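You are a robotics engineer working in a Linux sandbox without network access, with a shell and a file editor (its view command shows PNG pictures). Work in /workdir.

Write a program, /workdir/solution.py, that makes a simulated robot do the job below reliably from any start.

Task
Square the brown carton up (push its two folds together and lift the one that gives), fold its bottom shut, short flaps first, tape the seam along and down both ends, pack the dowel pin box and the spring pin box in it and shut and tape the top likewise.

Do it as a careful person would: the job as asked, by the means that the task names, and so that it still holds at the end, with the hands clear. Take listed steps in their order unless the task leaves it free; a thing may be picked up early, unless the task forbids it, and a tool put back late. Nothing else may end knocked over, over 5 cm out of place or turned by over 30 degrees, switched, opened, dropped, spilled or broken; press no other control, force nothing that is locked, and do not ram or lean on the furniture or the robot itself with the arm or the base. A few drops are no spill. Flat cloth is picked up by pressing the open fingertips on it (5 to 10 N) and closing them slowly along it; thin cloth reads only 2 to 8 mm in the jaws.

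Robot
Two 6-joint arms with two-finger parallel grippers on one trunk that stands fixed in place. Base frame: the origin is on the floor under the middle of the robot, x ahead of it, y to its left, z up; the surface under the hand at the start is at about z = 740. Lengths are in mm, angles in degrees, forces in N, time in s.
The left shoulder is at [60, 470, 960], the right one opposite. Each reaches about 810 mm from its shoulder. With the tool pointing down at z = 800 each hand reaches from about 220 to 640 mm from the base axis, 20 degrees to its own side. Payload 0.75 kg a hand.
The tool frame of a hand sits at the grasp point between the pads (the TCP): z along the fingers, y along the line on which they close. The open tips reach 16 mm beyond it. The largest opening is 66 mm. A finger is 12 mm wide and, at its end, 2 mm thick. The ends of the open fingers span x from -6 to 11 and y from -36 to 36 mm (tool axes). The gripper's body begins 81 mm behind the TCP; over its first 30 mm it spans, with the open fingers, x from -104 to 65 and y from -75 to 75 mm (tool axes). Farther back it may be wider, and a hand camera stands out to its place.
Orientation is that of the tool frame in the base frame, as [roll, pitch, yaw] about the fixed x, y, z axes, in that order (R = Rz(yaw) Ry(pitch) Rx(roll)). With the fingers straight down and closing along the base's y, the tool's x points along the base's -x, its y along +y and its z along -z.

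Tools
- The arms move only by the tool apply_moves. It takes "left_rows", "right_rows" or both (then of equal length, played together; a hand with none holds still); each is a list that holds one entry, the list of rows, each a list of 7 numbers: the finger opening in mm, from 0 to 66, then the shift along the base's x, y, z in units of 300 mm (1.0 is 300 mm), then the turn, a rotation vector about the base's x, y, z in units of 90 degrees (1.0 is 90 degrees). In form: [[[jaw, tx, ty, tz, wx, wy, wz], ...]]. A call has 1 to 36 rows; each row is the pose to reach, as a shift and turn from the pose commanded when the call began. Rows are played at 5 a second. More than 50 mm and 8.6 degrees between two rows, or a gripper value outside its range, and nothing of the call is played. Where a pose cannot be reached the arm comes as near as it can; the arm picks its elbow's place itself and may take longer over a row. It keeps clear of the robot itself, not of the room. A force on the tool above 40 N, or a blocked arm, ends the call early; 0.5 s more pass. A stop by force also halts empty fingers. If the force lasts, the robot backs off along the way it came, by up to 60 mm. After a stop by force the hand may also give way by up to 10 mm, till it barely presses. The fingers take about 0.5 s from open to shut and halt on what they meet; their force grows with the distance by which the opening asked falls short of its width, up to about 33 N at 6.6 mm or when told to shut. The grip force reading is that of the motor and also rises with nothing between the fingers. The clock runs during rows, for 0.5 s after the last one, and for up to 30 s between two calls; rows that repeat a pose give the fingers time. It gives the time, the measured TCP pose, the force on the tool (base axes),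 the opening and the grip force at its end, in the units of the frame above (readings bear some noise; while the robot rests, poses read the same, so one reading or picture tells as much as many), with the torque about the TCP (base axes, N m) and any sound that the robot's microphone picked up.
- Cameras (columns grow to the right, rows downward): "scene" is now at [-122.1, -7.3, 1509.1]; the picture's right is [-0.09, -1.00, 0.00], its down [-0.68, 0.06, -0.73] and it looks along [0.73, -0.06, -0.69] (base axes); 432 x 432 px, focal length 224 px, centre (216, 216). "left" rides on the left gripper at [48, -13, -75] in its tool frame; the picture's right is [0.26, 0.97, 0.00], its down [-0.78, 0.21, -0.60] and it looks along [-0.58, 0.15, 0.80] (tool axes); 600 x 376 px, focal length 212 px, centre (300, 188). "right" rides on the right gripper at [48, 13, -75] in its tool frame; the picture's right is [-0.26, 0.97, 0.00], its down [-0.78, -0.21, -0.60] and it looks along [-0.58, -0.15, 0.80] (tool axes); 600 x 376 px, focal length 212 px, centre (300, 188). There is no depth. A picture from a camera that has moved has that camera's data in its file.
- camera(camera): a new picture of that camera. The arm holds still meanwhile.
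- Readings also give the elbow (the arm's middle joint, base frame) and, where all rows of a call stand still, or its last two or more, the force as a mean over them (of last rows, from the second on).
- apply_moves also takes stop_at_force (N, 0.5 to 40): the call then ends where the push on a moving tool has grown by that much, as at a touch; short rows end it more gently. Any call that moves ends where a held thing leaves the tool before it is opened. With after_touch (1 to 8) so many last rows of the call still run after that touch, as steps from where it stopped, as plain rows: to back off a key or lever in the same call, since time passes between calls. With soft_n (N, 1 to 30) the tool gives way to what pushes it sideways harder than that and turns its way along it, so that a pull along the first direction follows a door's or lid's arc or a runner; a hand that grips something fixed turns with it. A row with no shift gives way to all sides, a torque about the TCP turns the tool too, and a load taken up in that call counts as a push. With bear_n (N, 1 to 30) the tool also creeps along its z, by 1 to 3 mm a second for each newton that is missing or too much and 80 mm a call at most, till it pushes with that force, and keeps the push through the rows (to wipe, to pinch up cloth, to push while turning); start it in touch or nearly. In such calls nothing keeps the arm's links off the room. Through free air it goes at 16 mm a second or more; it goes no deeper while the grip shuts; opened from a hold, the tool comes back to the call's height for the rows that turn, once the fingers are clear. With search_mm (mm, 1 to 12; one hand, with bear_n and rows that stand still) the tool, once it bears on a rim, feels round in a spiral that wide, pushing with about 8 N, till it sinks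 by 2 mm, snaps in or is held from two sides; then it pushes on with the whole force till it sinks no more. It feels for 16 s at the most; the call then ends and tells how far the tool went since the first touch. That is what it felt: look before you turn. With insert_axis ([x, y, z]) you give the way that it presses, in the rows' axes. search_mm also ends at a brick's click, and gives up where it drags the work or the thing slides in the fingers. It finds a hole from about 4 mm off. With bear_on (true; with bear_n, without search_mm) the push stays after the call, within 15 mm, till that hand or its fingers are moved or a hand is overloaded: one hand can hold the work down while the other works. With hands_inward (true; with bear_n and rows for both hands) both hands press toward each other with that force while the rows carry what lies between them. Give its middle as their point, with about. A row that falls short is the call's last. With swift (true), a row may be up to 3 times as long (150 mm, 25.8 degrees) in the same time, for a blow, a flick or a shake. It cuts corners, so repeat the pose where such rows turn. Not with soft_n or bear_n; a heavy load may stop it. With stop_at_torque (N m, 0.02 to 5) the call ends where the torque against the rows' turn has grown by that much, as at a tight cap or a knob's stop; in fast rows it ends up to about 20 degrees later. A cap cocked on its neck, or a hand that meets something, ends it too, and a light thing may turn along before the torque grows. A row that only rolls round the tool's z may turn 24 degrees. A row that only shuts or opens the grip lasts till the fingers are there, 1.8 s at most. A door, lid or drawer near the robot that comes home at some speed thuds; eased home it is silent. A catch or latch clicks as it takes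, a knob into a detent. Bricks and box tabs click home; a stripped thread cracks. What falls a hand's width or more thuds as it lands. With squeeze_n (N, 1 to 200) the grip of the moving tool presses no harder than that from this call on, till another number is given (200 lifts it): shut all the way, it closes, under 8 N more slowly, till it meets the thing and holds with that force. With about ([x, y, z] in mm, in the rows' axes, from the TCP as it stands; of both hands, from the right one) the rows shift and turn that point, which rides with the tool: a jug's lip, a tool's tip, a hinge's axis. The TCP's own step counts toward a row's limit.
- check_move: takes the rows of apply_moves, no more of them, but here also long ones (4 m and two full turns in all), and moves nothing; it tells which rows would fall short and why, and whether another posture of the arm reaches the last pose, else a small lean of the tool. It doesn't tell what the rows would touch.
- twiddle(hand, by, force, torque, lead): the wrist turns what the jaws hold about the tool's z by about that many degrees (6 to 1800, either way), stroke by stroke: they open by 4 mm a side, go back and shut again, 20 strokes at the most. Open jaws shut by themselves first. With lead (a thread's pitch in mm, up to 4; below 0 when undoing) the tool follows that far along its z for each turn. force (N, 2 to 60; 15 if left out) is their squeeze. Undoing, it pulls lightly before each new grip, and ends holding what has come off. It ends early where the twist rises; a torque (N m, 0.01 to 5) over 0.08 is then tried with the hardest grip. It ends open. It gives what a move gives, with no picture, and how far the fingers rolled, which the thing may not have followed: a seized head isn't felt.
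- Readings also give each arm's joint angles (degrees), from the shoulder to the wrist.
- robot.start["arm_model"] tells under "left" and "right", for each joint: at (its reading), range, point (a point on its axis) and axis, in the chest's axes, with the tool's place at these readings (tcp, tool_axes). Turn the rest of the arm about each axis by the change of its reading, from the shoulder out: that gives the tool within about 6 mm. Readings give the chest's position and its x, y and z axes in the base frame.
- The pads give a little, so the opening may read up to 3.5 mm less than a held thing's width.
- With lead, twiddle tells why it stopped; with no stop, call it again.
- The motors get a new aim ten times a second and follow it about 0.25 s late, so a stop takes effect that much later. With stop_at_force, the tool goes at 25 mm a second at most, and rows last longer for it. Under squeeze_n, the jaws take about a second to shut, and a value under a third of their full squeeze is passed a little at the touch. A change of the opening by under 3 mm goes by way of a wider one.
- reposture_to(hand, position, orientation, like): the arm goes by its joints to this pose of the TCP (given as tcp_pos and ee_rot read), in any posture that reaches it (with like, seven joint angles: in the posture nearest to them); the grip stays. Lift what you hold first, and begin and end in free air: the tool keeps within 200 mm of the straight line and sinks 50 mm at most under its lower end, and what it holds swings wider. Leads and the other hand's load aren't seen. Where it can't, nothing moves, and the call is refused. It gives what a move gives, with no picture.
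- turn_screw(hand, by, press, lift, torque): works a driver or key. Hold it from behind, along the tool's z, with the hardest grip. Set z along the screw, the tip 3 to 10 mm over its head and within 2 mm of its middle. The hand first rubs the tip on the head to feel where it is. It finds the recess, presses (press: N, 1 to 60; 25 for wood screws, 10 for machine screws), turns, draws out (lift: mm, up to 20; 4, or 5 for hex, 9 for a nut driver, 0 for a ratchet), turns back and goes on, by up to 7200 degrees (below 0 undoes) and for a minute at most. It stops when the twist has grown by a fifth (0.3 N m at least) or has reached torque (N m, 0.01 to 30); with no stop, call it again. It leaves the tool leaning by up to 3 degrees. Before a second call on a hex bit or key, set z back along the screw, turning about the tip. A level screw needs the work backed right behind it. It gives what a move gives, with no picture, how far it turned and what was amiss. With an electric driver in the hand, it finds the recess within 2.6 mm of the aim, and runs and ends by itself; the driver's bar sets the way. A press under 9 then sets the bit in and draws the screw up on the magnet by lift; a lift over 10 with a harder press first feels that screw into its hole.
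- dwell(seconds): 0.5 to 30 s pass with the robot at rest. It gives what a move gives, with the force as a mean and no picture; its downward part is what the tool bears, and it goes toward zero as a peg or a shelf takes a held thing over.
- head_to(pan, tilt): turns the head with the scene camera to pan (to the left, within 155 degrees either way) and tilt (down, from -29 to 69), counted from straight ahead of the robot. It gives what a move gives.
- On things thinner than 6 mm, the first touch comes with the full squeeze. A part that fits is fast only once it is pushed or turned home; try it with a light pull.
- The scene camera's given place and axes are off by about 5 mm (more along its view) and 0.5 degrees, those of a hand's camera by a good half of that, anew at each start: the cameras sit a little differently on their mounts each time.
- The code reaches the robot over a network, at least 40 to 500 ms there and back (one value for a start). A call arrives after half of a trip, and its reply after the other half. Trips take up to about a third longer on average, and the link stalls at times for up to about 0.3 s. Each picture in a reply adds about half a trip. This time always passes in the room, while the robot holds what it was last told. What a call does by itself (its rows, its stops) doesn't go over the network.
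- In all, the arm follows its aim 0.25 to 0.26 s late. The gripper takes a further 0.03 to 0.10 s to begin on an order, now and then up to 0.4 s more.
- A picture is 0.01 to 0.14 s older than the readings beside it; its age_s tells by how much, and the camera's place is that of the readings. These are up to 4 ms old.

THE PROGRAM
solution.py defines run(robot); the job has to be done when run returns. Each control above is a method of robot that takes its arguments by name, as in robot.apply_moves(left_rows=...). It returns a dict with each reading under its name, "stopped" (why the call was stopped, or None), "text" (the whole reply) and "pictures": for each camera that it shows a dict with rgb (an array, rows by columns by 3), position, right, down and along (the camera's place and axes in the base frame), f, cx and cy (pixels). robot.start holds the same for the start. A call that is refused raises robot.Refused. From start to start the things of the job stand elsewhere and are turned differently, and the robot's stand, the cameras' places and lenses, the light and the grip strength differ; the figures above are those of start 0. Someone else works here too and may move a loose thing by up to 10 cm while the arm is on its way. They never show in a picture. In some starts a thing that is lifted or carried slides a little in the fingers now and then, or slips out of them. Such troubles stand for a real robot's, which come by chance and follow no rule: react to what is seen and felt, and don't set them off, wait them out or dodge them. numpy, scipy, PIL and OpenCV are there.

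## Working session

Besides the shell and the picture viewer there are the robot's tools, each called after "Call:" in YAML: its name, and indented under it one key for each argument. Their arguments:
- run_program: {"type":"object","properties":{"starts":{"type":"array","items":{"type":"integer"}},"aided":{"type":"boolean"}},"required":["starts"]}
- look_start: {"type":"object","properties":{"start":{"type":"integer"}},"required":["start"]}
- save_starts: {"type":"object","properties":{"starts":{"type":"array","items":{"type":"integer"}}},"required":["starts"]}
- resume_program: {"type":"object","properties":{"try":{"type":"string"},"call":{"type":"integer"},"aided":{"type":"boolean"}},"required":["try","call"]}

Start 0 reads:
time_s: 0.0
left_tcp_pos: [326.0, 139.1, 1038.3]
left_ee_rot: [179.4, -0.4, 179.9]
left_force: [-0.4, -0.1, -0.6]
left_wrist_torque: [-0.01, -0.01, 0.0]
left_opening: 66.2
left_grip_force: 0.1
left_joint angles: [51.2, 13.3, 0.0, 76.7, 0.0, 90.7, 51.1]
left_elbow: [140.2, 370.5, 1237.5]
right_tcp_pos: [367.6, -199.2, 1045.0]
right_ee_rot: [-179.5, -0.4, -179.8]
right_force: [0.0, 0.7, 0.8]
right_wrist_torque: [0.03, -0.01, -0.02]
right_opening: 65.9
right_grip_force: 0.0
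right_joint angles: [41.4, 10.2, 0.0, 79.7, -0.1, 90.7, 41.2]
right_elbow: [145.3, -393.7, 1244.9]
chest position: [-0.1, -0.1, 960.1]
chest axes: [[1.0, 0.0004, 0.0], [-0.0004, 1.0, 0.0], [0.0, 0.0, 1.0]]
head pan, tilt: [-4.9, 43.3]
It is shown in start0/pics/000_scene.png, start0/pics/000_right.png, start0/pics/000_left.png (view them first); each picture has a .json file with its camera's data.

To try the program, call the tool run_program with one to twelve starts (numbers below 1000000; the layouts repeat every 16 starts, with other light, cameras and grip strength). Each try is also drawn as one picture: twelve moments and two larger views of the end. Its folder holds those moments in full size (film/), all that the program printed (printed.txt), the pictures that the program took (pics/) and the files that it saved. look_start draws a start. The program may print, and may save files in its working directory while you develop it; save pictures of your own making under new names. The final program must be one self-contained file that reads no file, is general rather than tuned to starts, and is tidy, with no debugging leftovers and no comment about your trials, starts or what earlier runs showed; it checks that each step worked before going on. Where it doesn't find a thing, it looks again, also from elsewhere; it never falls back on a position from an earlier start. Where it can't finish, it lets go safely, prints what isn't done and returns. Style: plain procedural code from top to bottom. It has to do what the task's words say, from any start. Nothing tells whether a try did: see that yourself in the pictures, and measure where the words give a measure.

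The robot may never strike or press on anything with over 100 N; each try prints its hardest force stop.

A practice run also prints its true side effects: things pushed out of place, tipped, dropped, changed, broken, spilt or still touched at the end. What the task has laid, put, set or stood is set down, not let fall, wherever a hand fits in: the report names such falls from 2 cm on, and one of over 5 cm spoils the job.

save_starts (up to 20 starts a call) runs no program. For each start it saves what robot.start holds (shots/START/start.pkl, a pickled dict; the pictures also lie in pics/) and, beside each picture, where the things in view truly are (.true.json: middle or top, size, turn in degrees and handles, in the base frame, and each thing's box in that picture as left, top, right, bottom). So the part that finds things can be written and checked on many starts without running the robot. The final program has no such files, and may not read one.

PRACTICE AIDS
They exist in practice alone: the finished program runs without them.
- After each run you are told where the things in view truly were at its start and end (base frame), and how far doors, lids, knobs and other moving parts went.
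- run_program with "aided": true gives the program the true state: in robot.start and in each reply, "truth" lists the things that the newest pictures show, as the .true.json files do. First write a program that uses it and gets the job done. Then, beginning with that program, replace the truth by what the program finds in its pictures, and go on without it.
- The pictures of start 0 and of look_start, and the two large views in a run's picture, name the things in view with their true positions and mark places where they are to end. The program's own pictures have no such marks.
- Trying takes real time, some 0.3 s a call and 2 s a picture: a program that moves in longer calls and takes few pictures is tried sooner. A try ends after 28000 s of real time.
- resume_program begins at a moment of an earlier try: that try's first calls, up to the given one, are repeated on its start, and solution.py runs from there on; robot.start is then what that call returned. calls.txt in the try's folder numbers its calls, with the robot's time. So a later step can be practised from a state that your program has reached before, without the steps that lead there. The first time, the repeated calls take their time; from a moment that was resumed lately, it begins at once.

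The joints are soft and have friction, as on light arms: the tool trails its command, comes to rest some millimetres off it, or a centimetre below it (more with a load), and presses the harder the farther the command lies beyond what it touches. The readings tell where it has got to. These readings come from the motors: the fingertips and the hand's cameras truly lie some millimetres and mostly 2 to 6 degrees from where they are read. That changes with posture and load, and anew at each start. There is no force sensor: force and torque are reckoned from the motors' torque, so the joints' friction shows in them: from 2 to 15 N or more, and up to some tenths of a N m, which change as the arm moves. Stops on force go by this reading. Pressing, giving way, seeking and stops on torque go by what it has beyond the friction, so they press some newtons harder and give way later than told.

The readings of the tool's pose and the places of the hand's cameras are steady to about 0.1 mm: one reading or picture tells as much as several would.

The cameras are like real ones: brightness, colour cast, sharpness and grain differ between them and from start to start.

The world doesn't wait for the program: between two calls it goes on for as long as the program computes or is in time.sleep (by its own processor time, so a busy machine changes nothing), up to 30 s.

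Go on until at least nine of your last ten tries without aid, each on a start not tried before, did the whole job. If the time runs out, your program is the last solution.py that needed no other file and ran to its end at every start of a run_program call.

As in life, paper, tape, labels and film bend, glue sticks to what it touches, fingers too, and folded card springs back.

```bash
cd /workdir; ls -laR . | head -50; cat start0/pics/*.json; nproc; free -g; python3 -c "import sys, numpy, scipy, cv2; print(sys.version, numpy.__version__, scipy.__version__, cv2.__version__)"
```

```text
.:
total 16
drwxr-xr-x  4 agent agent 4096 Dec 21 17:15 .
drwxr-xr-x 22 root  root  4096 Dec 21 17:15 ..
drwxr-xr-x  2 agent agent 4096 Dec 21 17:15 pics
drwxr-xr-x  3 agent agent 4096 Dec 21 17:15 start0

./pics:
total 8
drwxr-xr-x 2 agent agent 4096 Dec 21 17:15 .
drwxr-xr-x 4 agent agent 4096 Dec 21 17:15 ..

./start0:
total 12
drwxr-xr-x 3 agent agent 4096 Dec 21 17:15 .
drwxr-xr-x 4 agent agent 4096 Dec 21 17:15 ..
drwxr-xr-x 2 agent agent 4096 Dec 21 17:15 pics

./start0/pics:
total 820
drwxr-xr-x 2 agent agent   4096 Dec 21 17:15 .
drwxr-xr-x 3 agent agent   4096 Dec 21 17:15 ..
-rw-r--r-- 1 agent agent    194 Jan  1  1970 000_left.json
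-rw-r--r-- 1 agent agent 285875 Jan  1  1970 000_left.png
-rw-r--r-- 1 agent agent    199 Jan  1  1970 000_right.json
-rw-r--r-- 1 agent agent 270133 Jan  1  1970 000_right.png
-rw-r--r-- 1 agent agent    196 Jan  1  1970 000_scene.json
-rw-r--r-- 1 agent agent 261771 Jan  1  1970 000_scene.png
{"position": [278.2, 126.3, 1113.0], "right": [-0.255, 0.9669, 0.0114], "down": [0.7797, 0.1985, 0.5939], "along": [0.572, 0.1604, -0.8044], "f": 212.1, "cx": 300.0, "cy": 188.0, "age_s": 0.026}{"position": [320.1, -185.6, 1119.7], "right": [0.2537, 0.9672, -0.0096], "down": [0.7802, -0.1987, 0.5931], "along": [0.5718, -0.1579, -0.8051], "f": 212.1, "cx": 300.0, "cy": 188.0, "age_s": 0.035}{"position": [-122.1, -7.3, 1509.1], "right": [-0.0857, -0.9963, 0.0], "down": [-0.683, 0.0587, -0.7281], "along": [0.7254, -0.0624, -0.6855], "f": 223.8, "cx": 216.0, "cy": 216.0, "age_s": 0.048}2
               total        used        free      shared  buff/cache   available
Mem:               3           0           3           0           0           3
Swap:              0           0           0
3.13.15 (main, Aug  5 2026, 12:25:43) [GCC 15.3.0] 2.3.5 1.16.1 4.12.0
```

View /workdir/start0/pics/000_scene.png

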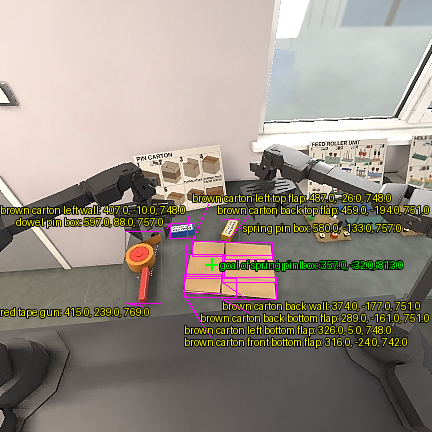

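View /workdir/start0/pics/000_left.png

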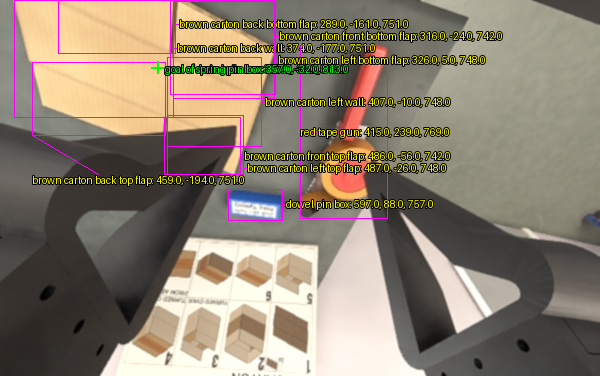

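View /workdir/start0/pics/000_right.png

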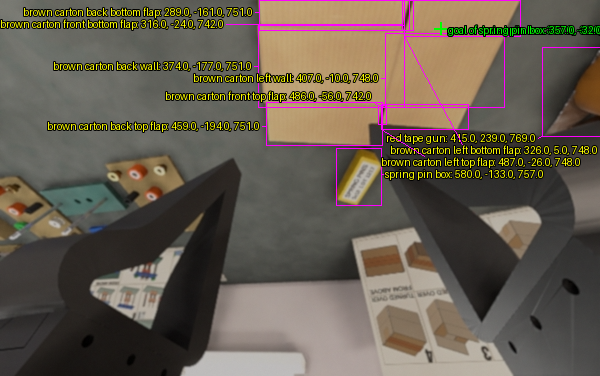

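Call:
save_starts:
  starts: [0,1,2,3,4,5,6,7,8,9,10,11,12,13,14,15]

```text
shots/0: start.pkl, pics/000_scene.true.json, pics/000_right.true.json, pics/000_left.true.json
shots/1: start.pkl, pics/000_scene.true.json, pics/000_right.true.json, pics/000_left.true.json
shots/2: start.pkl, pics/000_scene.true.json, pics/000_right.true.json, pics/000_left.true.json
shots/3: start.pkl, pics/000_scene.true.json, pics/000_right.true.json, pics/000_left.true.json
shots/4: start.pkl, pics/000_scene.true.json, pics/000_right.true.json, pics/000_left.true.json
shots/5: start.pkl, pics/000_scene.true.json, pics/000_right.true.json, pics/000_left.true.json
shots/6: start.pkl, pics/000_scene.true.json, pics/000_right.true.json, pics/000_left.true.json
shots/7: start.pkl, pics/000_scene.true.json, pics/000_right.true.json, pics/000_left.true.json
shots/8: start.pkl, pics/000_scene.true.json, pics/000_right.true.json, pics/000_left.true.json
shots/9: start.pkl, pics/000_scene.true.json, pics/000_right.true.json, pics/000_left.true.json
shots/10: start.pkl, pics/000_scene.true.json, pics/000_right.true.json, pics/000_left.true.json
shots/11: start.pkl, pics/000_scene.true.json, pics/000_right.true.json, pics/000_left.true.json
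shots/12: start.pkl, pics/000_scene.true.json, pics/000_right.true.json, pics/000_left.true.json
shots/13: start.pkl, pics/000_scene.true.json, pics/000_right.true.json, pics/000_left.true.json
shots/14: start.pkl, pics/000_scene.true.json, pics/000_right.true.json, pics/000_left.true.json
shots/15: start.pkl, pics/000_scene.true.json, pics/000_right.true.json, pics/000_left.true.json
```

Call:
look_start:
  start: 1

```text
time_s: 0.0
left_tcp_pos: [340.9, 96.5, 1003.2]
left_ee_rot: [179.4, -0.4, 179.9]
left_force: [-0.2, -0.6, -0.5]
left_wrist_torque: [0.09, 0.03, 0.03]
left_opening: 66.0
left_grip_force: 0.1
left_joint angles: [53.1, 22.5, 0.0, 69.8, 0.0, 88.5, 52.9]
left_elbow: [159.7, 333.9, 1211.4]
right_tcp_pos: [370.6, -302.0, 1023.4]
right_ee_rot: [-179.6, -0.5, -180.0]
right_force: [0.0, 0.5, -0.5]
right_wrist_torque: [-0.04, -0.02, 0.04]
right_opening: 65.9
right_grip_force: 0.1
right_joint angles: [28.5, -0.4, 0.0, 97.5, -0.1, 83.5, 28.4]
right_elbow: [109.6, -443.7, 1263.2]
chest position: [0.1, -0.1, 959.9]
chest axes: [[1.0, 0.0, 0.0], [0.0, 1.0, 0.0], [0.0, 0.0, 1.0]]
head pan, tilt: [-21.0, 53.6]
pictures: runs/002_start1/pics/000_scene.png, runs/002_start1/pics/000_right.png, runs/002_start1/pics/000_left.png
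```

```bash
cd /workdir; ls -R shots/0 runs; cat shots/0/pics/000_scene.true.json; python3 -c "
import pickle
d=pickle.load(open('shots/0/start.pkl','rb'))
for k,v in d.items():
    if k=='pictures':
        for c,p in v.items(): print(c,{a:(b if a!='rgb' else b.shape) for a,b in p.items()})
    else: print(k,':',v)
"
```

```text
runs:
002_start1

runs/002_start1:
pics

runs/002_start1/pics:
000_left.json
000_left.png
000_right.json
000_right.png
000_scene.json
000_scene.png

shots/0:
pics
start.pkl

shots/0/pics:
000_left.json
000_left.png
000_left.true.json
000_right.json
000_right.png
000_right.true.json
000_scene.json
000_scene.png
000_scene.true.json
{"time_s": 0.0, "things": [{"name": "dowel pin box", "centre": [597.0, 88.0, 757.0], "size": [110.0, 45.0, 34.0], "yaw": 96.0, "tilt": 0, "foot_top_z": [740.0, 774.0], "box": [170, 223, 195, 238]}, {"name": "brown carton inside", "top": [357.0, -32.0, 813.0], "size": [188.0, 128.0], "yaw": -101.0}, {"name": "spring pin box", "centre": [580.0, -133.0, 757.0], "size": [110.0, 45.0, 34.0], "yaw": 153.0, "tilt": 0, "foot_top_z": [740.0, 774.0], "box": [221, 219, 239, 242]}, {"name": "brown carton back wall", "centre": [374.0, -177.0, 751.0], "moves": "turns", "axis": [-0.98, 0.19, 0.0], "pivot": [355.0, -276.0, 749.0], "now": 178.0, "shut_open": [90.0, 0.0], "box": [222, 255, 275, 282]}, {"name": "brown carton back top flap", "centre": [459.0, -194.0, 751.0], "handles": [[486.0, -199.0, 751.0]], "moves": "turns", "axis": [0.19, 0.98, 0.0], "pivot": [424.0, -187.0, 751.0], "now": 0.0, "shut_open": [90.0, 0.0], "box": [225, 242, 272, 259]}, {"name": "brown carton back bottom flap", "centre": [289.0, -161.0, 751.0], "handles": [[257.0, -188.0, 751.0]], "moves": "turns", "axis": [-0.19, -0.98, 0.0], "pivot": [325.0, -168.0, 751.0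], "now": 0.0, "shut_open": [90.0, 0.0], "box": [221, 277, 276, 299]}, {"name": "red tape gun", "centre": [415.0, 239.0, 769.0], "size": [307.0, 125.0, 58.0], "yaw": 2.0, "tilt": 0, "foot_top_z": [740.0, 798.0], "handles": [[322.0, 219.0, 769.0]], "box": [125, 231, 161, 303]}, {"name": "brown carton left bottom flap", "centre": [326.0, 5.0, 748.0], "handles": [[295.0, -12.0, 749.0]], "moves": "turns", "axis": [-0.19, -0.98, 0.03], "pivot": [361.0, -2.0, 748.0], "now": 0.0, "shut_open": [90.0, 0.0], "box": [184, 274, 221, 293]}, {"name": "brown carton left wall", "centre": [407.0, -10.0, 748.0], "moves": "turns", "axis": [-0.98, 0.19, 0.0], "pivot": [393.0, -79.0, 749.0], "now": 2.0, "shut_open": [90.0, 0.0], "box": [186, 254, 224, 276]}, {"name": "brown carton front bottom flap", "centre": [316.0, -24.0, 742.0], "handles": [[295.0, 13.0, 742.0]], "moves": "turns", "axis": [0.19, 0.98, 0.0], "pivot": [351.0, -30.0, 742.0], "now": 0.0, "shut_open": [90.0, 0.0], "box": [184, 278, 236, 297]}, {"name": "brown carton front top flap", "centre": [486.0, -56.0, 742.0], "handles": [[512.0, -62.0, 742.0]], "moves": "turns", "axis": [-0.19, -0.98, 0.0], "pivot": [451.0, -50.0, 742.0], "now": 0.0, "shut_open": [90.0, 0.0]}, {"name": "brown carton left top flap", "centre": [487.0, -26.0, 748.0], "handles": [[514.0, -31.0, 748.0]], "moves": "turns", "axis": [0.19, 0.98, -0.03], "pivot": [452.0, -19.0, 748.0], "now": 0.0, "shut_open": [90.0, 0.0], "box": [192, 241, 225, 256]}]}stopped : None
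text : time_s: 0.0
left_tcp_pos: [326.0, 139.1, 1038.3]
left_ee_rot: [179.4, -0.4, 179.9]
left_force: [-0.4, -0.1, -0.6]
left_wrist_torque: [-0.01, -0.01, 0.0]
left_opening: 66.2
left_grip_force: 0.1
left_joint angles: [51.2, 13.3, 0.0, 76.7, 0.0, 90.7, 51.1]
left_elbow: [140.2, 370.5, 1237.5]
right_tcp_pos: [367.6, -199.2, 1045.0]
right_ee_rot: [-179.5, -0.4, -179.8]
right_force: [0.0, 0.7, 0.8]
right_wrist_torque: [0.03, -0.01, -0.02]
right_opening: 65.9
right_grip_force: 0.0
right_joint angles: [41.4, 10.2, 0.0, 79.7, -0.1, 90.7, 41.2]
right_elbow: [145.3, -393.7, 1244.9]
chest position: [-0.1, -0.1, 960.1]
chest axes: [[1.0, 0.0004, 0.0], [-0.0004, 1.0, 0.0], [0.0, 0.0, 1.0]]
head pan, tilt: [-4.9, 43.3]
time_s : 0.0
left_tcp_pos : [326.0, 139.1, 1038.3]
left_ee_rot : [179.4, -0.4, 179.9]
left_force : [-0.4, -0.1, -0.6]
left_wrist_torque : [-0.01, -0.01, 0.0]
left_opening : 66.2
left_grip_force : 0.1
left_joint angles : [51.2, 13.3, 0.0, 76.7, 0.0, 90.7, 51.1]
left_elbow : [140.2, 370.5, 1237.5]
right_tcp_pos : [367.6, -199.2, 1045.0]
right_ee_rot : [-179.5, -0.4, -179.8]
right_force : [0.0, 0.7, 0.8]
right_wrist_torque : [0.03, -0.01, -0.02]
right_opening : 65.9
right_grip_force : 0.0
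right_joint angles : [41.4, 10.2, 0.0, 79.7, -0.1, 90.7, 41.2]
right_elbow : [145.3, -393.7, 1244.9]
chest position : [-0.1, -0.1, 960.1]
chest axes : [[1.0, 0.0004, 0.0], [-0.0004, 1.0, 0.0], [0.0, 0.0, 1.0]]
head pan, tilt : [-4.9, 43.3]
scene {'position': array([-122.1,   -7.3, 1509.1]), 'right': array([-0.0857, -0.9963,  0.    ]), 'down': array([-0.683 ,  0.0587, -0.7281]), 'along': array([ 0.7254, -0.0624, -0.6855]), 'f': 223.8, 'cx': 216.0, 'cy': 216.0, 'age_s': 0.048, 'rgb': (432, 432, 3)}
right {'position': array([ 320.1, -185.6, 1119.7]), 'right': array([ 0.2537,  0.9672, -0.0096]), 'down': array([ 0.7802, -0.1987,  0.5931]), 'along': array([ 0.5718, -0.1579, -0.8051]), 'f': 212.1, 'cx': 300.0, 'cy': 188.0, 'age_s': 0.035, 'rgb': (376, 600, 3)}
left {'position': array([ 278.2,  126.3, 1113. ]), 'right': array([-0.255 ,  0.9669,  0.0114]), 'down': array([0.7797, 0.1985, 0.5939]), 'along': array([ 0.572 ,  0.1604, -0.8044]), 'f': 212.1, 'cx': 300.0, 'cy': 188.0, 'age_s': 0.026, 'rgb': (376, 600, 3)}
arm_model : {'left': {'at': [51.22, 13.32, 0.0, 76.71, -0.01, 90.68, 51.1], 'range': [[-175.0, 175.0], [-104.0, 70.0], [0.0, 0.0], [2.0, 178.0], [-175.0, 175.0], [-105.0, 126.0], [-175.0, 175.0]], 'point': [[60.0, 470.0, -48.0], [60.0, 470.0, 0.0], [60.0, 470.0, 0.0], [139.6, 370.9, 278.2], [264.8, 215.0, 278.1], [327.5, 137.1, 278.1], [326.7, 138.1, 173.3]], 'axis': [[0.0, 0.0, -1.0], [0.7796, 0.6263, 0.0], [0.0, 0.0, 0.0], [0.7796, 0.6263, 0.0], [-0.6263, 0.7796, 0.0005], [0.7796, 0.6263, 0.0002], [0.0076, -0.0098, 0.9999]], 'slides': [False, False, False, False, False, False, False], 'tcp': [326.0, 139.0, 78.3], 'tool_axes': [[-1.0, 0.0013, 0.0068], [0.0014, 1.0, 0.0098], [-0.0068, 0.0098, -0.9999]]}, 'right': {'at': [41.39, 10.25, 0.0, 79.73, -0.06, 90.69, 41.21],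 'range': [[-175.0, 175.0], [-104.0, 70.0], [0.0, 0.0], [2.0, 178.0], [-175.0, 175.0], [-105.0, 126.0], [-175.0, 175.0]], 'point': [[60.0, -470.0, -48.1], [60.0, -470.0, 0.0], [60.0, -470.0, 0.0], [144.0, -396.0, 284.6], [294.1, -263.7, 284.7], [369.1, -197.6, 284.8], [368.2, -198.5, 180.0]], 'axis': [[0.0, 0.0, 1.0], [-0.6612, 0.7502, 0.0], [0.0, 0.0, 0.0], [-0.6612, 0.7502, 0.0], [0.7503, 0.6612, 0.0005], [-0.6612, 0.7503, -0.0011], [-0.008, -0.0085, -0.9999]], 'slides': [False, False, False, False, False, False, False], 'tcp': [367.6, -199.3, 85.0], 'tool_axes': [[-1.0, -0.0022, 0.0072], [-0.0023, 1.0, -0.0085], [-0.0072, -0.0085, -0.9999]]}}
```

View /workdir/runs/002_start1/pics/000_scene.png

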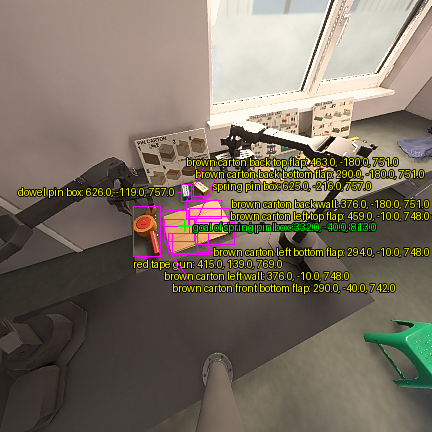

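```bash
cd /workdir; mkdir -p tools view; cat > tools/mont.py <<'E'
import sys, numpy as np, cv2
def mont(files, cols, scale=1.0, out='view/m.png', labels=None, crop=None):
    ims=[]
    for i,f in enumerate(files):
        im=cv2.imread(f) if isinstance(f,str) else f
        if crop: im=im[crop[1]:crop[3],crop[0]:crop[2]]
        im=cv2.resize(im,None,fx=scale,fy=scale,interpolation=cv2.INTER_CUBIC if scale>1 else cv2.INTER_AREA)
        if labels: cv2.putText(im,str(labels[i]),(4,16),0,0.5,(0,255,255),1)
        ims.append(im)
    h=max(i.shape[0] for i in ims); w=max(i.shape[1] for i in ims)
    rows=(len(ims)+cols-1)//cols
    M=np.zeros((rows*h,cols*w,3),np.uint8)
    for k,im in enumerate(ims):
        M[k//cols*h:k//cols*h+im.shape[0],k%cols*w:k%cols*w+im.shape[1]]=im
    cv2.imwrite(out,M)
if __name__=='__main__':
    import os
    mont(sys.argv[4:],int(sys.argv[2]),float(sys.argv[3]),sys.argv[1],labels=[os.path.basename(f) for f in sys.argv[4:]])
E
python3 -c "
import sys; sys.path.insert(0,'tools')
from mont import mont
mont([f'shots/{i}/pics/000_scene.png' for i in range(16)],4,1.0,'view/scenes.png',labels=list(range(16)))
import json,pickle
for i in range(16):
    T={}
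    for c in ['scene','left','right']:
        for t in json.load(open(f'shots/{i}/pics/000_{c}.true.json'))['things']: T[t['name']]=t
    d=pickle.load(open(f'shots/{i}/start.pkl','rb'))
    print('==',i,d['left_tcp_pos'],d['right_tcp_pos'],d['head pan, tilt'],d['chest position'], d['pictures']['scene']['f'], d['pictures']['left']['f'])
    for n,t in T.items():
        if 'flap' in n and 'back' not in n: continue
        print('   ',n,{k:v for k,v in t.items() if k not in('name','box','moves','shut_open','tilt')})
" > view/truth.txt; grep -v flap view/truth.txt
```

```text
== 0 [326.0, 139.1, 1038.3] [367.6, -199.2, 1045.0] [-4.9, 43.3] [-0.1, -0.1, 960.1] 223.8 212.1
    dowel pin box {'centre': [597.0, 88.0, 757.0], 'size': [110.0, 45.0, 34.0], 'yaw': 96.0, 'foot_top_z': [740.0, 774.0]}
    brown carton inside {'top': [357.0, -32.0, 813.0], 'size': [188.0, 128.0], 'yaw': -101.0}
    spring pin box {'centre': [580.0, -133.0, 757.0], 'size': [110.0, 45.0, 34.0], 'yaw': 153.0, 'foot_top_z': [740.0, 774.0]}
    brown carton back wall {'centre': [374.0, -177.0, 751.0], 'axis': [-0.98, 0.19, 0.0], 'pivot': [355.0, -276.0, 749.0], 'now': 178.0}
    red tape gun {'centre': [415.0, 239.0, 769.0], 'size': [307.0, 125.0, 58.0], 'yaw': 2.0, 'foot_top_z': [740.0, 798.0], 'handles': [[322.0, 219.0, 769.0]]}
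    brown carton left wall {'centre': [407.0, -10.0, 748.0], 'axis': [-0.98, 0.19, 0.0], 'pivot': [393.0, -79.0, 749.0], 'now': 2.0}
== 1 [340.9, 96.5, 1003.2] [370.6, -302.0, 1023.4] [-21.0, 53.6] [0.1, -0.1, 959.9] 162.5 212.1
    brown carton {'centre': [377.0, -40.0, 742.0], 'size': [200.0, 101.0, 4.0], 'yaw': -90.0, 'foot_top_z': [740.0, 743.0]}
    dowel pin box {'centre': [626.0, -119.0, 757.0], 'size': [110.0, 45.0, 34.0], 'yaw': 172.0, 'foot_top_z': [740.0, 774.0]}
    brown carton inside {'top': [332.0, -40.0, 813.0], 'size': [188.0, 128.0], 'yaw': -90.0}
    spring pin box {'centre': [625.0, -216.0, 757.0], 'size': [110.0, 45.0, 34.0], 'yaw': -158.0, 'foot_top_z': [740.0, 774.0]}
    red tape gun {'centre': [415.0, 139.0, 769.0], 'size': [307.0, 125.0, 58.0], 'yaw': 2.0, 'foot_top_z': [740.0, 798.0], 'handles': [[322.0, 118.0, 769.0]]}
    brown carton left wall {'centre': [376.0, -10.0, 748.0], 'axis': [-1.0, 0.0, 0.0], 'pivot': [376.0, -80.0, 749.0], 'now': 2.0}
    brown carton back wall {'centre': [376.0, -180.0, 751.0], 'axis': [-1.0, 0.0, 0.0], 'pivot': [376.0, -280.0, 749.0], 'now': 178.0}
== 2 [305.4, 736.8, 1013.9] [280.0, -76.6, 1062.9] [-10.8, 52.1] [-0.0, -0.0, 960.1] 197.6 212.1
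    dowel pin box {'centre': [593.0, 161.0, 757.0], 'size': [110.0, 45.0, 34.0], 'yaw': 121.0, 'foot_top_z': [740.0, 774.0]}
    brown carton inside {'top': [306.0, 63.0, 813.0], 'size': [188.0, 128.0], 'yaw': -98.0}
    spring pin box {'centre': [483.0, -173.0, 757.0], 'size': [110.0, 45.0, 34.0], 'yaw': 66.0, 'foot_top_z': [740.0, 774.0]}
    brown carton back wall {'centre': [331.0, -82.0, 751.0], 'axis': [-0.99, 0.14, 0.0], 'pivot': [317.0, -181.0, 749.0], 'now': 178.0}
    brown carton left wall {'centre': [354.0, 87.0, 748.0], 'axis': [-0.99, 0.14, 0.0], 'pivot': [345.0, 17.0, 749.0], 'now': 2.0}
== 3 [401.1, 358.1, 1054.3] [397.3, -604.1, 998.8] [23.5, 45.7] [0.1, 0.0, 960.1] 173.6 212.1
    dowel pin box {'centre': [632.0, 224.0, 757.0], 'size': [110.0, 45.0, 34.0], 'yaw': 175.0, 'foot_top_z': [740.0, 774.0]}
    brown carton inside {'top': [359.0, 222.0, 813.0], 'size': [188.0, 128.0], 'yaw': -61.0}
    spring pin box {'centre': [548.0, -23.0, 757.0], 'size': [110.0, 45.0, 34.0], 'yaw': 112.0, 'foot_top_z': [740.0, 774.0]}
    bronze bush {'centre': [502.0, -844.0, 757.0], 'size': [22.0, 22.0, 18.0], 'yaw': 90.0, 'foot_top_z': [748.0, 766.0]}
    feed unit base {'centre': [562.0, -590.0, 803.0], 'size': [180.0, 80.0, 126.0], 'yaw': -90.0, 'foot_top_z': [740.0, 866.0]}
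    red tape gun {'centre': [410.0, 440.0, 769.0], 'size': [307.0, 125.0, 58.0], 'yaw': 2.0, 'foot_top_z': [740.0, 798.0], 'handles': [[317.0, 419.0, 769.0]]}
    short sleeve {'centre': [562.0, -448.0, 763.0], 'size': [18.0, 18.0, 30.0], 'yaw': 90.0, 'foot_top_z': [748.0, 778.0]}
    brown carton left wall {'centre': [384.0, 270.0, 748.0], 'axis': [-0.87, -0.49, 0.0], 'pivot': [418.0, 208.0, 749.0], 'now': 2.0}
    feed roller {'centre': [502.0, -392.0, 759.0], 'size': [30.0, 30.0, 22.0], 'yaw': 90.0, 'foot_top_z': [748.0, 770.0]}
    toothed pulley {'centre': [622.0, -732.0, 755.0], 'size': [26.0, 26.0, 14.0], 'yaw': 90.0, 'foot_top_z': [748.0, 762.0]}
== 4 [358.3, 216.6, 1012.8] [338.6, -102.7, 1015.1] [-4.5, 57.3] [-0.0, -0.1, 959.9] 203.8 212.1
    dowel pin box {'centre': [615.0, 125.0, 757.0], 'size': [110.0, 45.0, 34.0], 'yaw': 81.0, 'foot_top_z': [740.0, 774.0]}
    brown carton inside {'top': [332.0, 110.0, 813.0], 'size': [188.0, 128.0], 'yaw': -90.0}
    spring pin box {'centre': [554.0, -173.0, 757.0], 'size': [110.0, 45.0, 34.0], 'yaw': 53.0, 'foot_top_z': [740.0, 774.0]}
    red tape gun {'centre': [415.0, 289.0, 769.0], 'size': [307.0, 125.0, 58.0], 'yaw': 2.0, 'foot_top_z': [740.0, 798.0], 'handles': [[322.0, 268.0, 769.0]]}
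    brown carton left wall {'centre': [376.0, 140.0, 748.0], 'axis': [-1.0, 0.0, 0.0], 'pivot': [376.0, 70.0, 749.0], 'now': 2.0}
    brown carton back wall {'centre': [376.0, -30.0, 751.0], 'axis': [-1.0, 0.0, 0.0], 'pivot': [376.0, -130.0, 749.0], 'now': 178.0}
== 5 [306.8, 177.1, 1073.8] [330.9, -710.0, 977.8] [-8.3, 61.8] [-0.1, -0.1, 960.0] 164.6 212.1
    dowel pin box {'centre': [586.0, 10.0, 757.0], 'size': [110.0, 45.0, 34.0], 'yaw': -95.0, 'foot_top_z': [740.0, 774.0]}
    brown carton inside {'top': [332.0, 60.0, 813.0], 'size': [188.0, 128.0], 'yaw': -90.0}
    spring pin box {'centre': [627.0, -136.0, 757.0], 'size': [110.0, 45.0, 34.0], 'yaw': 40.0, 'foot_top_z': [740.0, 774.0]}
    bronze bush {'centre': [502.0, -648.0, 757.0], 'size': [22.0, 22.0, 18.0], 'yaw': 90.0, 'foot_top_z': [748.0, 766.0]}
    feed roller {'centre': [562.0, -592.0, 759.0], 'size': [30.0, 30.0, 22.0], 'yaw': 90.0, 'foot_top_z': [748.0, 770.0]}
    short sleeve {'centre': [562.0, -648.0, 763.0], 'size': [18.0, 18.0, 30.0], 'yaw': 90.0, 'foot_top_z': [748.0, 778.0]}
    feed unit base {'centre': [562.0, -790.0, 803.0], 'size': [180.0, 80.0, 126.0], 'yaw': -90.0, 'foot_top_z': [740.0, 866.0]}
    red tape gun {'centre': [415.0, 239.0, 769.0], 'size': [307.0, 125.0, 58.0], 'yaw': 2.0, 'foot_top_z': [740.0, 798.0], 'handles': [[322.0, 219.0, 769.0]]}
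    brown carton left wall {'centre': [376.0, 90.0, 748.0], 'axis': [-1.0, 0.0, 0.0], 'pivot': [376.0, 20.0, 749.0], 'now': 2.0}
    kitting board {'centre': [592.0, -592.0, 756.0], 'size': [152.0, 224.0, 33.0], 'yaw': -90.0, 'foot_top_z': [740.0, 773.0]}
    toothed pulley {'centre': [622.0, -648.0, 755.0], 'size': [26.0, 26.0, 14.0], 'yaw': 90.0, 'foot_top_z': [748.0, 762.0]}
== 6 [268.8, 110.2, 1064.0] [358.9, -213.8, 970.4] [8.3, 54.9] [-0.1, -0.1, 960.1] 169.7 212.1
    brown carton {'centre': [347.0, -42.0, 742.0], 'size': [200.0, 101.0, 4.0], 'yaw': -62.0, 'foot_top_z': [740.0, 743.0]}
    dowel pin box {'centre': [590.0, 51.0, 757.0], 'size': [110.0, 45.0, 34.0], 'yaw': -166.0, 'foot_top_z': [740.0, 774.0]}
    brown carton inside {'top': [308.0, -63.0, 813.0], 'size': [188.0, 128.0], 'yaw': -62.0}
    spring pin box {'centre': [637.0, -62.0, 757.0], 'size': [110.0, 45.0, 34.0], 'yaw': -169.0, 'foot_top_z': [740.0, 774.0]}
    brown carton back wall {'centre': [413.0, -165.0, 751.0], 'axis': [-0.88, -0.47, 0.0], 'pivot': [460.0, -253.0, 749.0], 'now': 178.0}
    brown carton left wall {'centre': [333.0, -15.0, 748.0], 'axis': [-0.88, -0.47, 0.0], 'pivot': [366.0, -77.0, 749.0], 'now': 2.0}
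    red tape gun {'centre': [415.0, 239.0, 769.0], 'size': [307.0, 125.0, 58.0], 'yaw': 2.0, 'foot_top_z': [740.0, 798.0], 'handles': [[322.0, 219.0, 769.0]]}
    bronze bush {'centre': [502.0, -536.0, 757.0], 'size': [22.0, 22.0, 18.0], 'yaw': 90.0, 'foot_top_z': [748.0, 766.0]}
== 7 [374.7, 294.9, 1023.0] [396.3, -133.9, 968.1] [-0.4, 45.7] [-0.0, -0.2, 960.1] 215.2 212.1
    brown carton {'centre': [318.0, 100.0, 742.0], 'size': [200.0, 101.0, 4.0], 'yaw': -91.0, 'foot_top_z': [740.0, 743.0]}
    dowel pin box {'centre': [618.0, 151.0, 757.0], 'size': [110.0, 45.0, 34.0], 'yaw': 77.0, 'foot_top_z': [740.0, 774.0]}
    brown carton inside {'top': [273.0, 100.0, 813.0], 'size': [188.0, 128.0], 'yaw': -91.0}
    spring pin box {'centre': [618.0, -65.0, 757.0], 'size': [110.0, 45.0, 34.0], 'yaw': -155.0, 'foot_top_z': [740.0, 774.0]}
    brown carton back wall {'centre': [315.0, -40.0, 751.0], 'axis': [-1.0, 0.02, 0.0], 'pivot': [314.0, -140.0, 749.0], 'now': 178.0}
    red tape gun {'centre': [415.0, 339.0, 769.0], 'size': [307.0, 125.0, 58.0], 'yaw': 2.0, 'foot_top_z': [740.0, 798.0], 'handles': [[322.0, 318.0, 769.0]]}
    brown carton left wall {'centre': [318.0, 130.0, 748.0], 'axis': [-1.0, 0.02, 0.0], 'pivot': [317.0, 60.0, 749.0], 'now': 2.0}
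    feed roller {'centre': [562.0, -492.0, 759.0], 'size': [30.0, 30.0, 22.0], 'yaw': 90.0, 'foot_top_z': [748.0, 770.0]}
== 8 [338.7, 704.0, 1047.4] [365.0, -203.8, 1037.9] [-15.0, 48.9] [0.1, 0.0, 960.0] 195.3 212.1
    dowel pin box {'centre': [594.0, 82.0, 757.0], 'size': [110.0, 45.0, 34.0], 'yaw': -163.0, 'foot_top_z': [740.0, 774.0]}
    brown carton inside {'top': [328.0, -14.0, 813.0], 'size': [188.0, 128.0], 'yaw': -80.0}
    spring pin box {'centre': [585.0, -167.0, 757.0], 'size': [110.0, 45.0, 34.0], 'yaw': -99.0, 'foot_top_z': [740.0, 774.0]}
    brown carton back wall {'centre': [397.0, -144.0, 751.0], 'axis': [-0.98, -0.18, 0.0], 'pivot': [415.0, -242.0, 749.0], 'now': 178.0}
    brown carton left wall {'centre': [367.0, 23.0, 748.0], 'axis': [-0.98, -0.18, 0.0], 'pivot': [379.0, -45.0, 749.0], 'now': 2.0}
== 9 [345.7, 235.8, 1056.3] [334.9, -115.5, 1038.2] [4.4, 42.7] [0.0, 0.1, 960.0] 176.7 212.1
    dowel pin box {'centre': [655.0, 101.0, 757.0], 'size': [110.0, 45.0, 34.0], 'yaw': -58.0, 'foot_top_z': [740.0, 774.0]}
    brown carton inside {'top': [383.0, 110.0, 813.0], 'size': [188.0, 128.0], 'yaw': -103.0}
    spring pin box {'centre': [597.0, -150.0, 757.0], 'size': [110.0, 45.0, 34.0], 'yaw': -152.0, 'foot_top_z': [740.0, 774.0]}
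    brown carton back wall {'centre': [396.0, -37.0, 751.0], 'axis': [-0.98, 0.22, 0.0], 'pivot': [374.0, -134.0, 749.0], 'now': 178.0}
    brown carton left wall {'centre': [433.0, 129.0, 748.0], 'axis': [-0.98, 0.22, 0.0], 'pivot': [418.0, 61.0, 749.0], 'now': 2.0}
    red tape gun {'centre': [465.0, 339.0, 769.0], 'size': [307.0, 125.0, 58.0], 'yaw': 2.0, 'foot_top_z': [740.0, 798.0], 'handles': [[372.0, 318.0, 769.0]]}
== 10 [342.9, 240.3, 1036.6] [344.2, -81.8, 987.4] [20.7, 53.0] [-0.1, 0.1, 960.0] 221.8 212.1
    brown carton {'centre': [385.0, 67.0, 742.0], 'size': [200.0, 101.0, 4.0], 'yaw': -79.0, 'foot_top_z': [740.0, 743.0]}
    dowel pin box {'centre': [638.0, 197.0, 757.0], 'size': [110.0, 45.0, 34.0], 'yaw': 149.0, 'foot_top_z': [740.0, 774.0]}
    brown carton inside {'top': [341.0, 59.0, 813.0], 'size': [188.0, 128.0], 'yaw': -79.0}
    spring pin box {'centre': [631.0, 62.0, 757.0], 'size': [110.0, 45.0, 34.0], 'yaw': -71.0, 'foot_top_z': [740.0, 774.0]}
    brown carton back wall {'centre': [411.0, -70.0, 751.0], 'axis': [-0.98, -0.19, 0.0], 'pivot': [430.0, -169.0, 749.0], 'now': 178.0}
    red tape gun {'centre': [430.0, 336.0, 769.0], 'size': [307.0, 125.0, 58.0], 'yaw': 0.0, 'foot_top_z': [740.0, 798.0], 'handles': [[337.0, 319.0, 769.0]]}
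    brown carton left wall {'centre': [379.0, 97.0, 748.0], 'axis': [-0.98, -0.19, 0.0], 'pivot': [392.0, 28.0, 749.0], 'now': 2.0}
    bronze bush {'centre': [502.0, -436.0, 757.0], 'size': [22.0, 22.0, 18.0], 'yaw': 90.0, 'foot_top_z': [748.0, 766.0]}
== 11 [381.6, 296.2, 1003.1] [345.3, -78.8, 984.4] [2.6, 44.6] [0.2, 0.2, 960.0] 185.4 212.1
    brown carton {'centre': [399.0, 108.0, 742.0], 'size': [200.0, 101.0, 4.0], 'yaw': -91.0, 'foot_top_z': [740.0, 743.0]}
    dowel pin box {'centre': [597.0, 185.0, 757.0], 'size': [110.0, 45.0, 34.0], 'yaw': 27.0, 'foot_top_z': [740.0, 774.0]}
    brown carton inside {'top': [355.0, 109.0, 813.0], 'size': [188.0, 128.0], 'yaw': -91.0}
    spring pin box {'centre': [570.0, -1.0, 757.0], 'size': [110.0, 45.0, 34.0], 'yaw': -54.0, 'foot_top_z': [740.0, 774.0]}
    brown carton back wall {'centre': [397.0, -32.0, 751.0], 'axis': [-1.0, 0.02, 0.0], 'pivot': [396.0, -132.0, 749.0], 'now': 178.0}
    red tape gun {'centre': [422.0, 395.0, 769.0], 'size': [307.0, 125.0, 58.0], 'yaw': 4.0, 'foot_top_z': [740.0, 798.0], 'handles': [[330.0, 371.0, 769.0]]}
    brown carton left wall {'centre': [400.0, 138.0, 748.0], 'axis': [-1.0, 0.02, 0.0], 'pivot': [399.0, 68.0, 749.0], 'now': 2.0}
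    feed roller {'centre': [562.0, -392.0, 759.0], 'size': [30.0, 30.0, 22.0], 'yaw': 90.0, 'foot_top_z': [748.0, 770.0]}
== 12 [382.3, 462.0, 1053.2] [400.9, -590.0, 975.0] [18.3, 49.2] [-0.0, -0.1, 960.0] 175.2 212.1
    brown carton {'centre': [359.0, 224.0, 742.0], 'size': [200.0, 101.0, 4.0], 'yaw': -72.0, 'foot_top_z': [740.0, 743.0]}
    dowel pin box {'centre': [608.0, 69.0, 757.0], 'size': [110.0, 45.0, 34.0], 'yaw': 130.0, 'foot_top_z': [740.0, 774.0]}
    brown carton inside {'top': [316.0, 210.0, 813.0], 'size': [188.0, 128.0], 'yaw': -72.0}
    spring pin box {'centre': [575.0, 235.0, 757.0], 'size': [110.0, 45.0, 34.0], 'yaw': 94.0, 'foot_top_z': [740.0, 774.0]}
    feed unit base {'centre': [562.0, -590.0, 803.0], 'size': [180.0, 80.0, 126.0], 'yaw': -90.0, 'foot_top_z': [740.0, 866.0]}
    bronze bush {'centre': [502.0, -336.0, 757.0], 'size': [22.0, 22.0, 18.0], 'yaw': 90.0, 'foot_top_z': [748.0, 766.0]}
    red tape gun {'centre': [415.0, 439.0, 769.0], 'size': [307.0, 125.0, 58.0], 'yaw': 2.0, 'foot_top_z': [740.0, 798.0], 'handles': [[322.0, 418.0, 769.0]]}
    short sleeve {'centre': [562.0, -732.0, 763.0], 'size': [18.0, 18.0, 30.0], 'yaw': 90.0, 'foot_top_z': [748.0, 778.0]}
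    feed roller {'centre': [562.0, -392.0, 759.0], 'size': [30.0, 30.0, 22.0], 'yaw': 90.0, 'foot_top_z': [748.0, 770.0]}
    toothed pulley {'centre': [622.0, -732.0, 755.0], 'size': [26.0, 26.0, 14.0], 'yaw': 90.0, 'foot_top_z': [748.0, 762.0]}
    roller shaft {'centre': [682.0, -732.0, 815.0], 'size': [10.0, 10.0, 130.0], 'yaw': 90.0, 'foot_top_z': [750.0, 880.0]}
== 13 [384.6, 225.2, 996.0] [335.8, -112.4, 1050.5] [-7.4, 44.7] [0.1, -0.1, 960.1] 213.7 212.1
    brown carton {'centre': [339.0, 58.0, 742.0], 'size': [200.0, 101.0, 4.0], 'yaw': -102.0, 'foot_top_z': [740.0, 743.0]}
    dowel pin box {'centre': [599.0, 84.0, 757.0], 'size': [110.0, 45.0, 34.0], 'yaw': -143.0, 'foot_top_z': [740.0, 774.0]}
    brown carton inside {'top': [295.0, 67.0, 813.0], 'size': [188.0, 128.0], 'yaw': -102.0}
    spring pin box {'centre': [577.0, -148.0, 757.0], 'size': [110.0, 45.0, 34.0], 'yaw': 90.0, 'foot_top_z': [740.0, 774.0]}
    red tape gun {'centre': [425.0, 292.0, 769.0], 'size': [307.0, 125.0, 58.0], 'yaw': 2.0, 'foot_top_z': [740.0, 798.0], 'handles': [[333.0, 271.0, 769.0]]}
    brown carton left wall {'centre': [345.0, 87.0, 748.0], 'axis': [-0.98, 0.2, 0.0], 'pivot': [331.0, 18.0, 749.0], 'now': 2.0}
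    brown carton back wall {'centre': [310.0, -79.0, 751.0], 'axis': [-0.98, 0.2, 0.0], 'pivot': [290.0, -177.0, 749.0], 'now': 178.0}
== 14 [382.6, 242.5, 1020.6] [368.3, -664.0, 1040.4] [4.2, 41.3] [0.2, -0.1, 960.0] 214.7 212.1
    dowel pin box {'centre': [625.0, 68.0, 757.0], 'size': [110.0, 45.0, 34.0], 'yaw': -4.0, 'foot_top_z': [740.0, 774.0]}
    brown carton inside {'top': [361.0, 162.0, 813.0], 'size': [188.0, 128.0], 'yaw': -99.0}
    spring pin box {'centre': [610.0, -81.0, 757.0], 'size': [110.0, 45.0, 34.0], 'yaw': 18.0, 'foot_top_z': [740.0, 774.0]}
    brown carton left wall {'centre': [410.0, 185.0, 748.0], 'axis': [-0.99, 0.15, 0.0], 'pivot': [399.0, 115.0, 749.0], 'now': 2.0}
    red tape gun {'centre': [428.0, 344.0, 769.0], 'size': [307.0, 125.0, 58.0], 'yaw': 1.0, 'foot_top_z': [740.0, 798.0], 'handles': [[335.0, 325.0, 769.0]]}
    bronze bush {'centre': [502.0, -832.0, 757.0], 'size': [22.0, 22.0, 18.0], 'yaw': 90.0, 'foot_top_z': [748.0, 766.0]}
    feed unit base {'centre': [562.0, -690.0, 803.0], 'size': [180.0, 80.0, 126.0], 'yaw': -90.0, 'foot_top_z': [740.0, 866.0]}
    brown carton back wall {'centre': [384.0, 17.0, 751.0], 'axis': [-0.99, 0.15, 0.0], 'pivot': [369.0, -82.0, 749.0], 'now': 178.0}
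    feed roller {'centre': [502.0, -492.0, 759.0], 'size': [30.0, 30.0, 22.0], 'yaw': 90.0, 'foot_top_z': [748.0, 770.0]}
    short sleeve {'centre': [562.0, -548.0, 763.0], 'size': [18.0, 18.0, 30.0], 'yaw': 90.0, 'foot_top_z': [748.0, 778.0]}
== 15 [419.9, 269.3, 1035.1] [337.8, -104.9, 987.3] [14.7, 42.6] [0.0, 0.1, 960.0] 196.1 212.1
    dowel pin box {'centre': [588.0, 194.0, 757.0], 'size': [110.0, 45.0, 34.0], 'yaw': -9.0, 'foot_top_z': [740.0, 774.0]}
    brown carton inside {'top': [343.0, 121.0, 813.0], 'size': [188.0, 128.0], 'yaw': -56.0}
    spring pin box {'centre': [557.0, -144.0, 757.0], 'size': [110.0, 45.0, 34.0], 'yaw': 173.0, 'foot_top_z': [740.0, 774.0]}
    red tape gun {'centre': [452.0, 336.0, 769.0], 'size': [307.0, 125.0, 58.0], 'yaw': -1.0, 'foot_top_z': [740.0, 798.0], 'handles': [[358.0, 320.0, 769.0]]}
    brown carton back wall {'centre': [458.0, 30.0, 751.0], 'axis': [-0.83, -0.56, 0.0], 'pivot': [514.0, -53.0, 749.0], 'now': 178.0}
    brown carton left wall {'centre': [363.0, 171.0, 748.0], 'axis': [-0.83, -0.56, 0.0], 'pivot': [402.0, 113.0, 749.0], 'now': 2.0}
```

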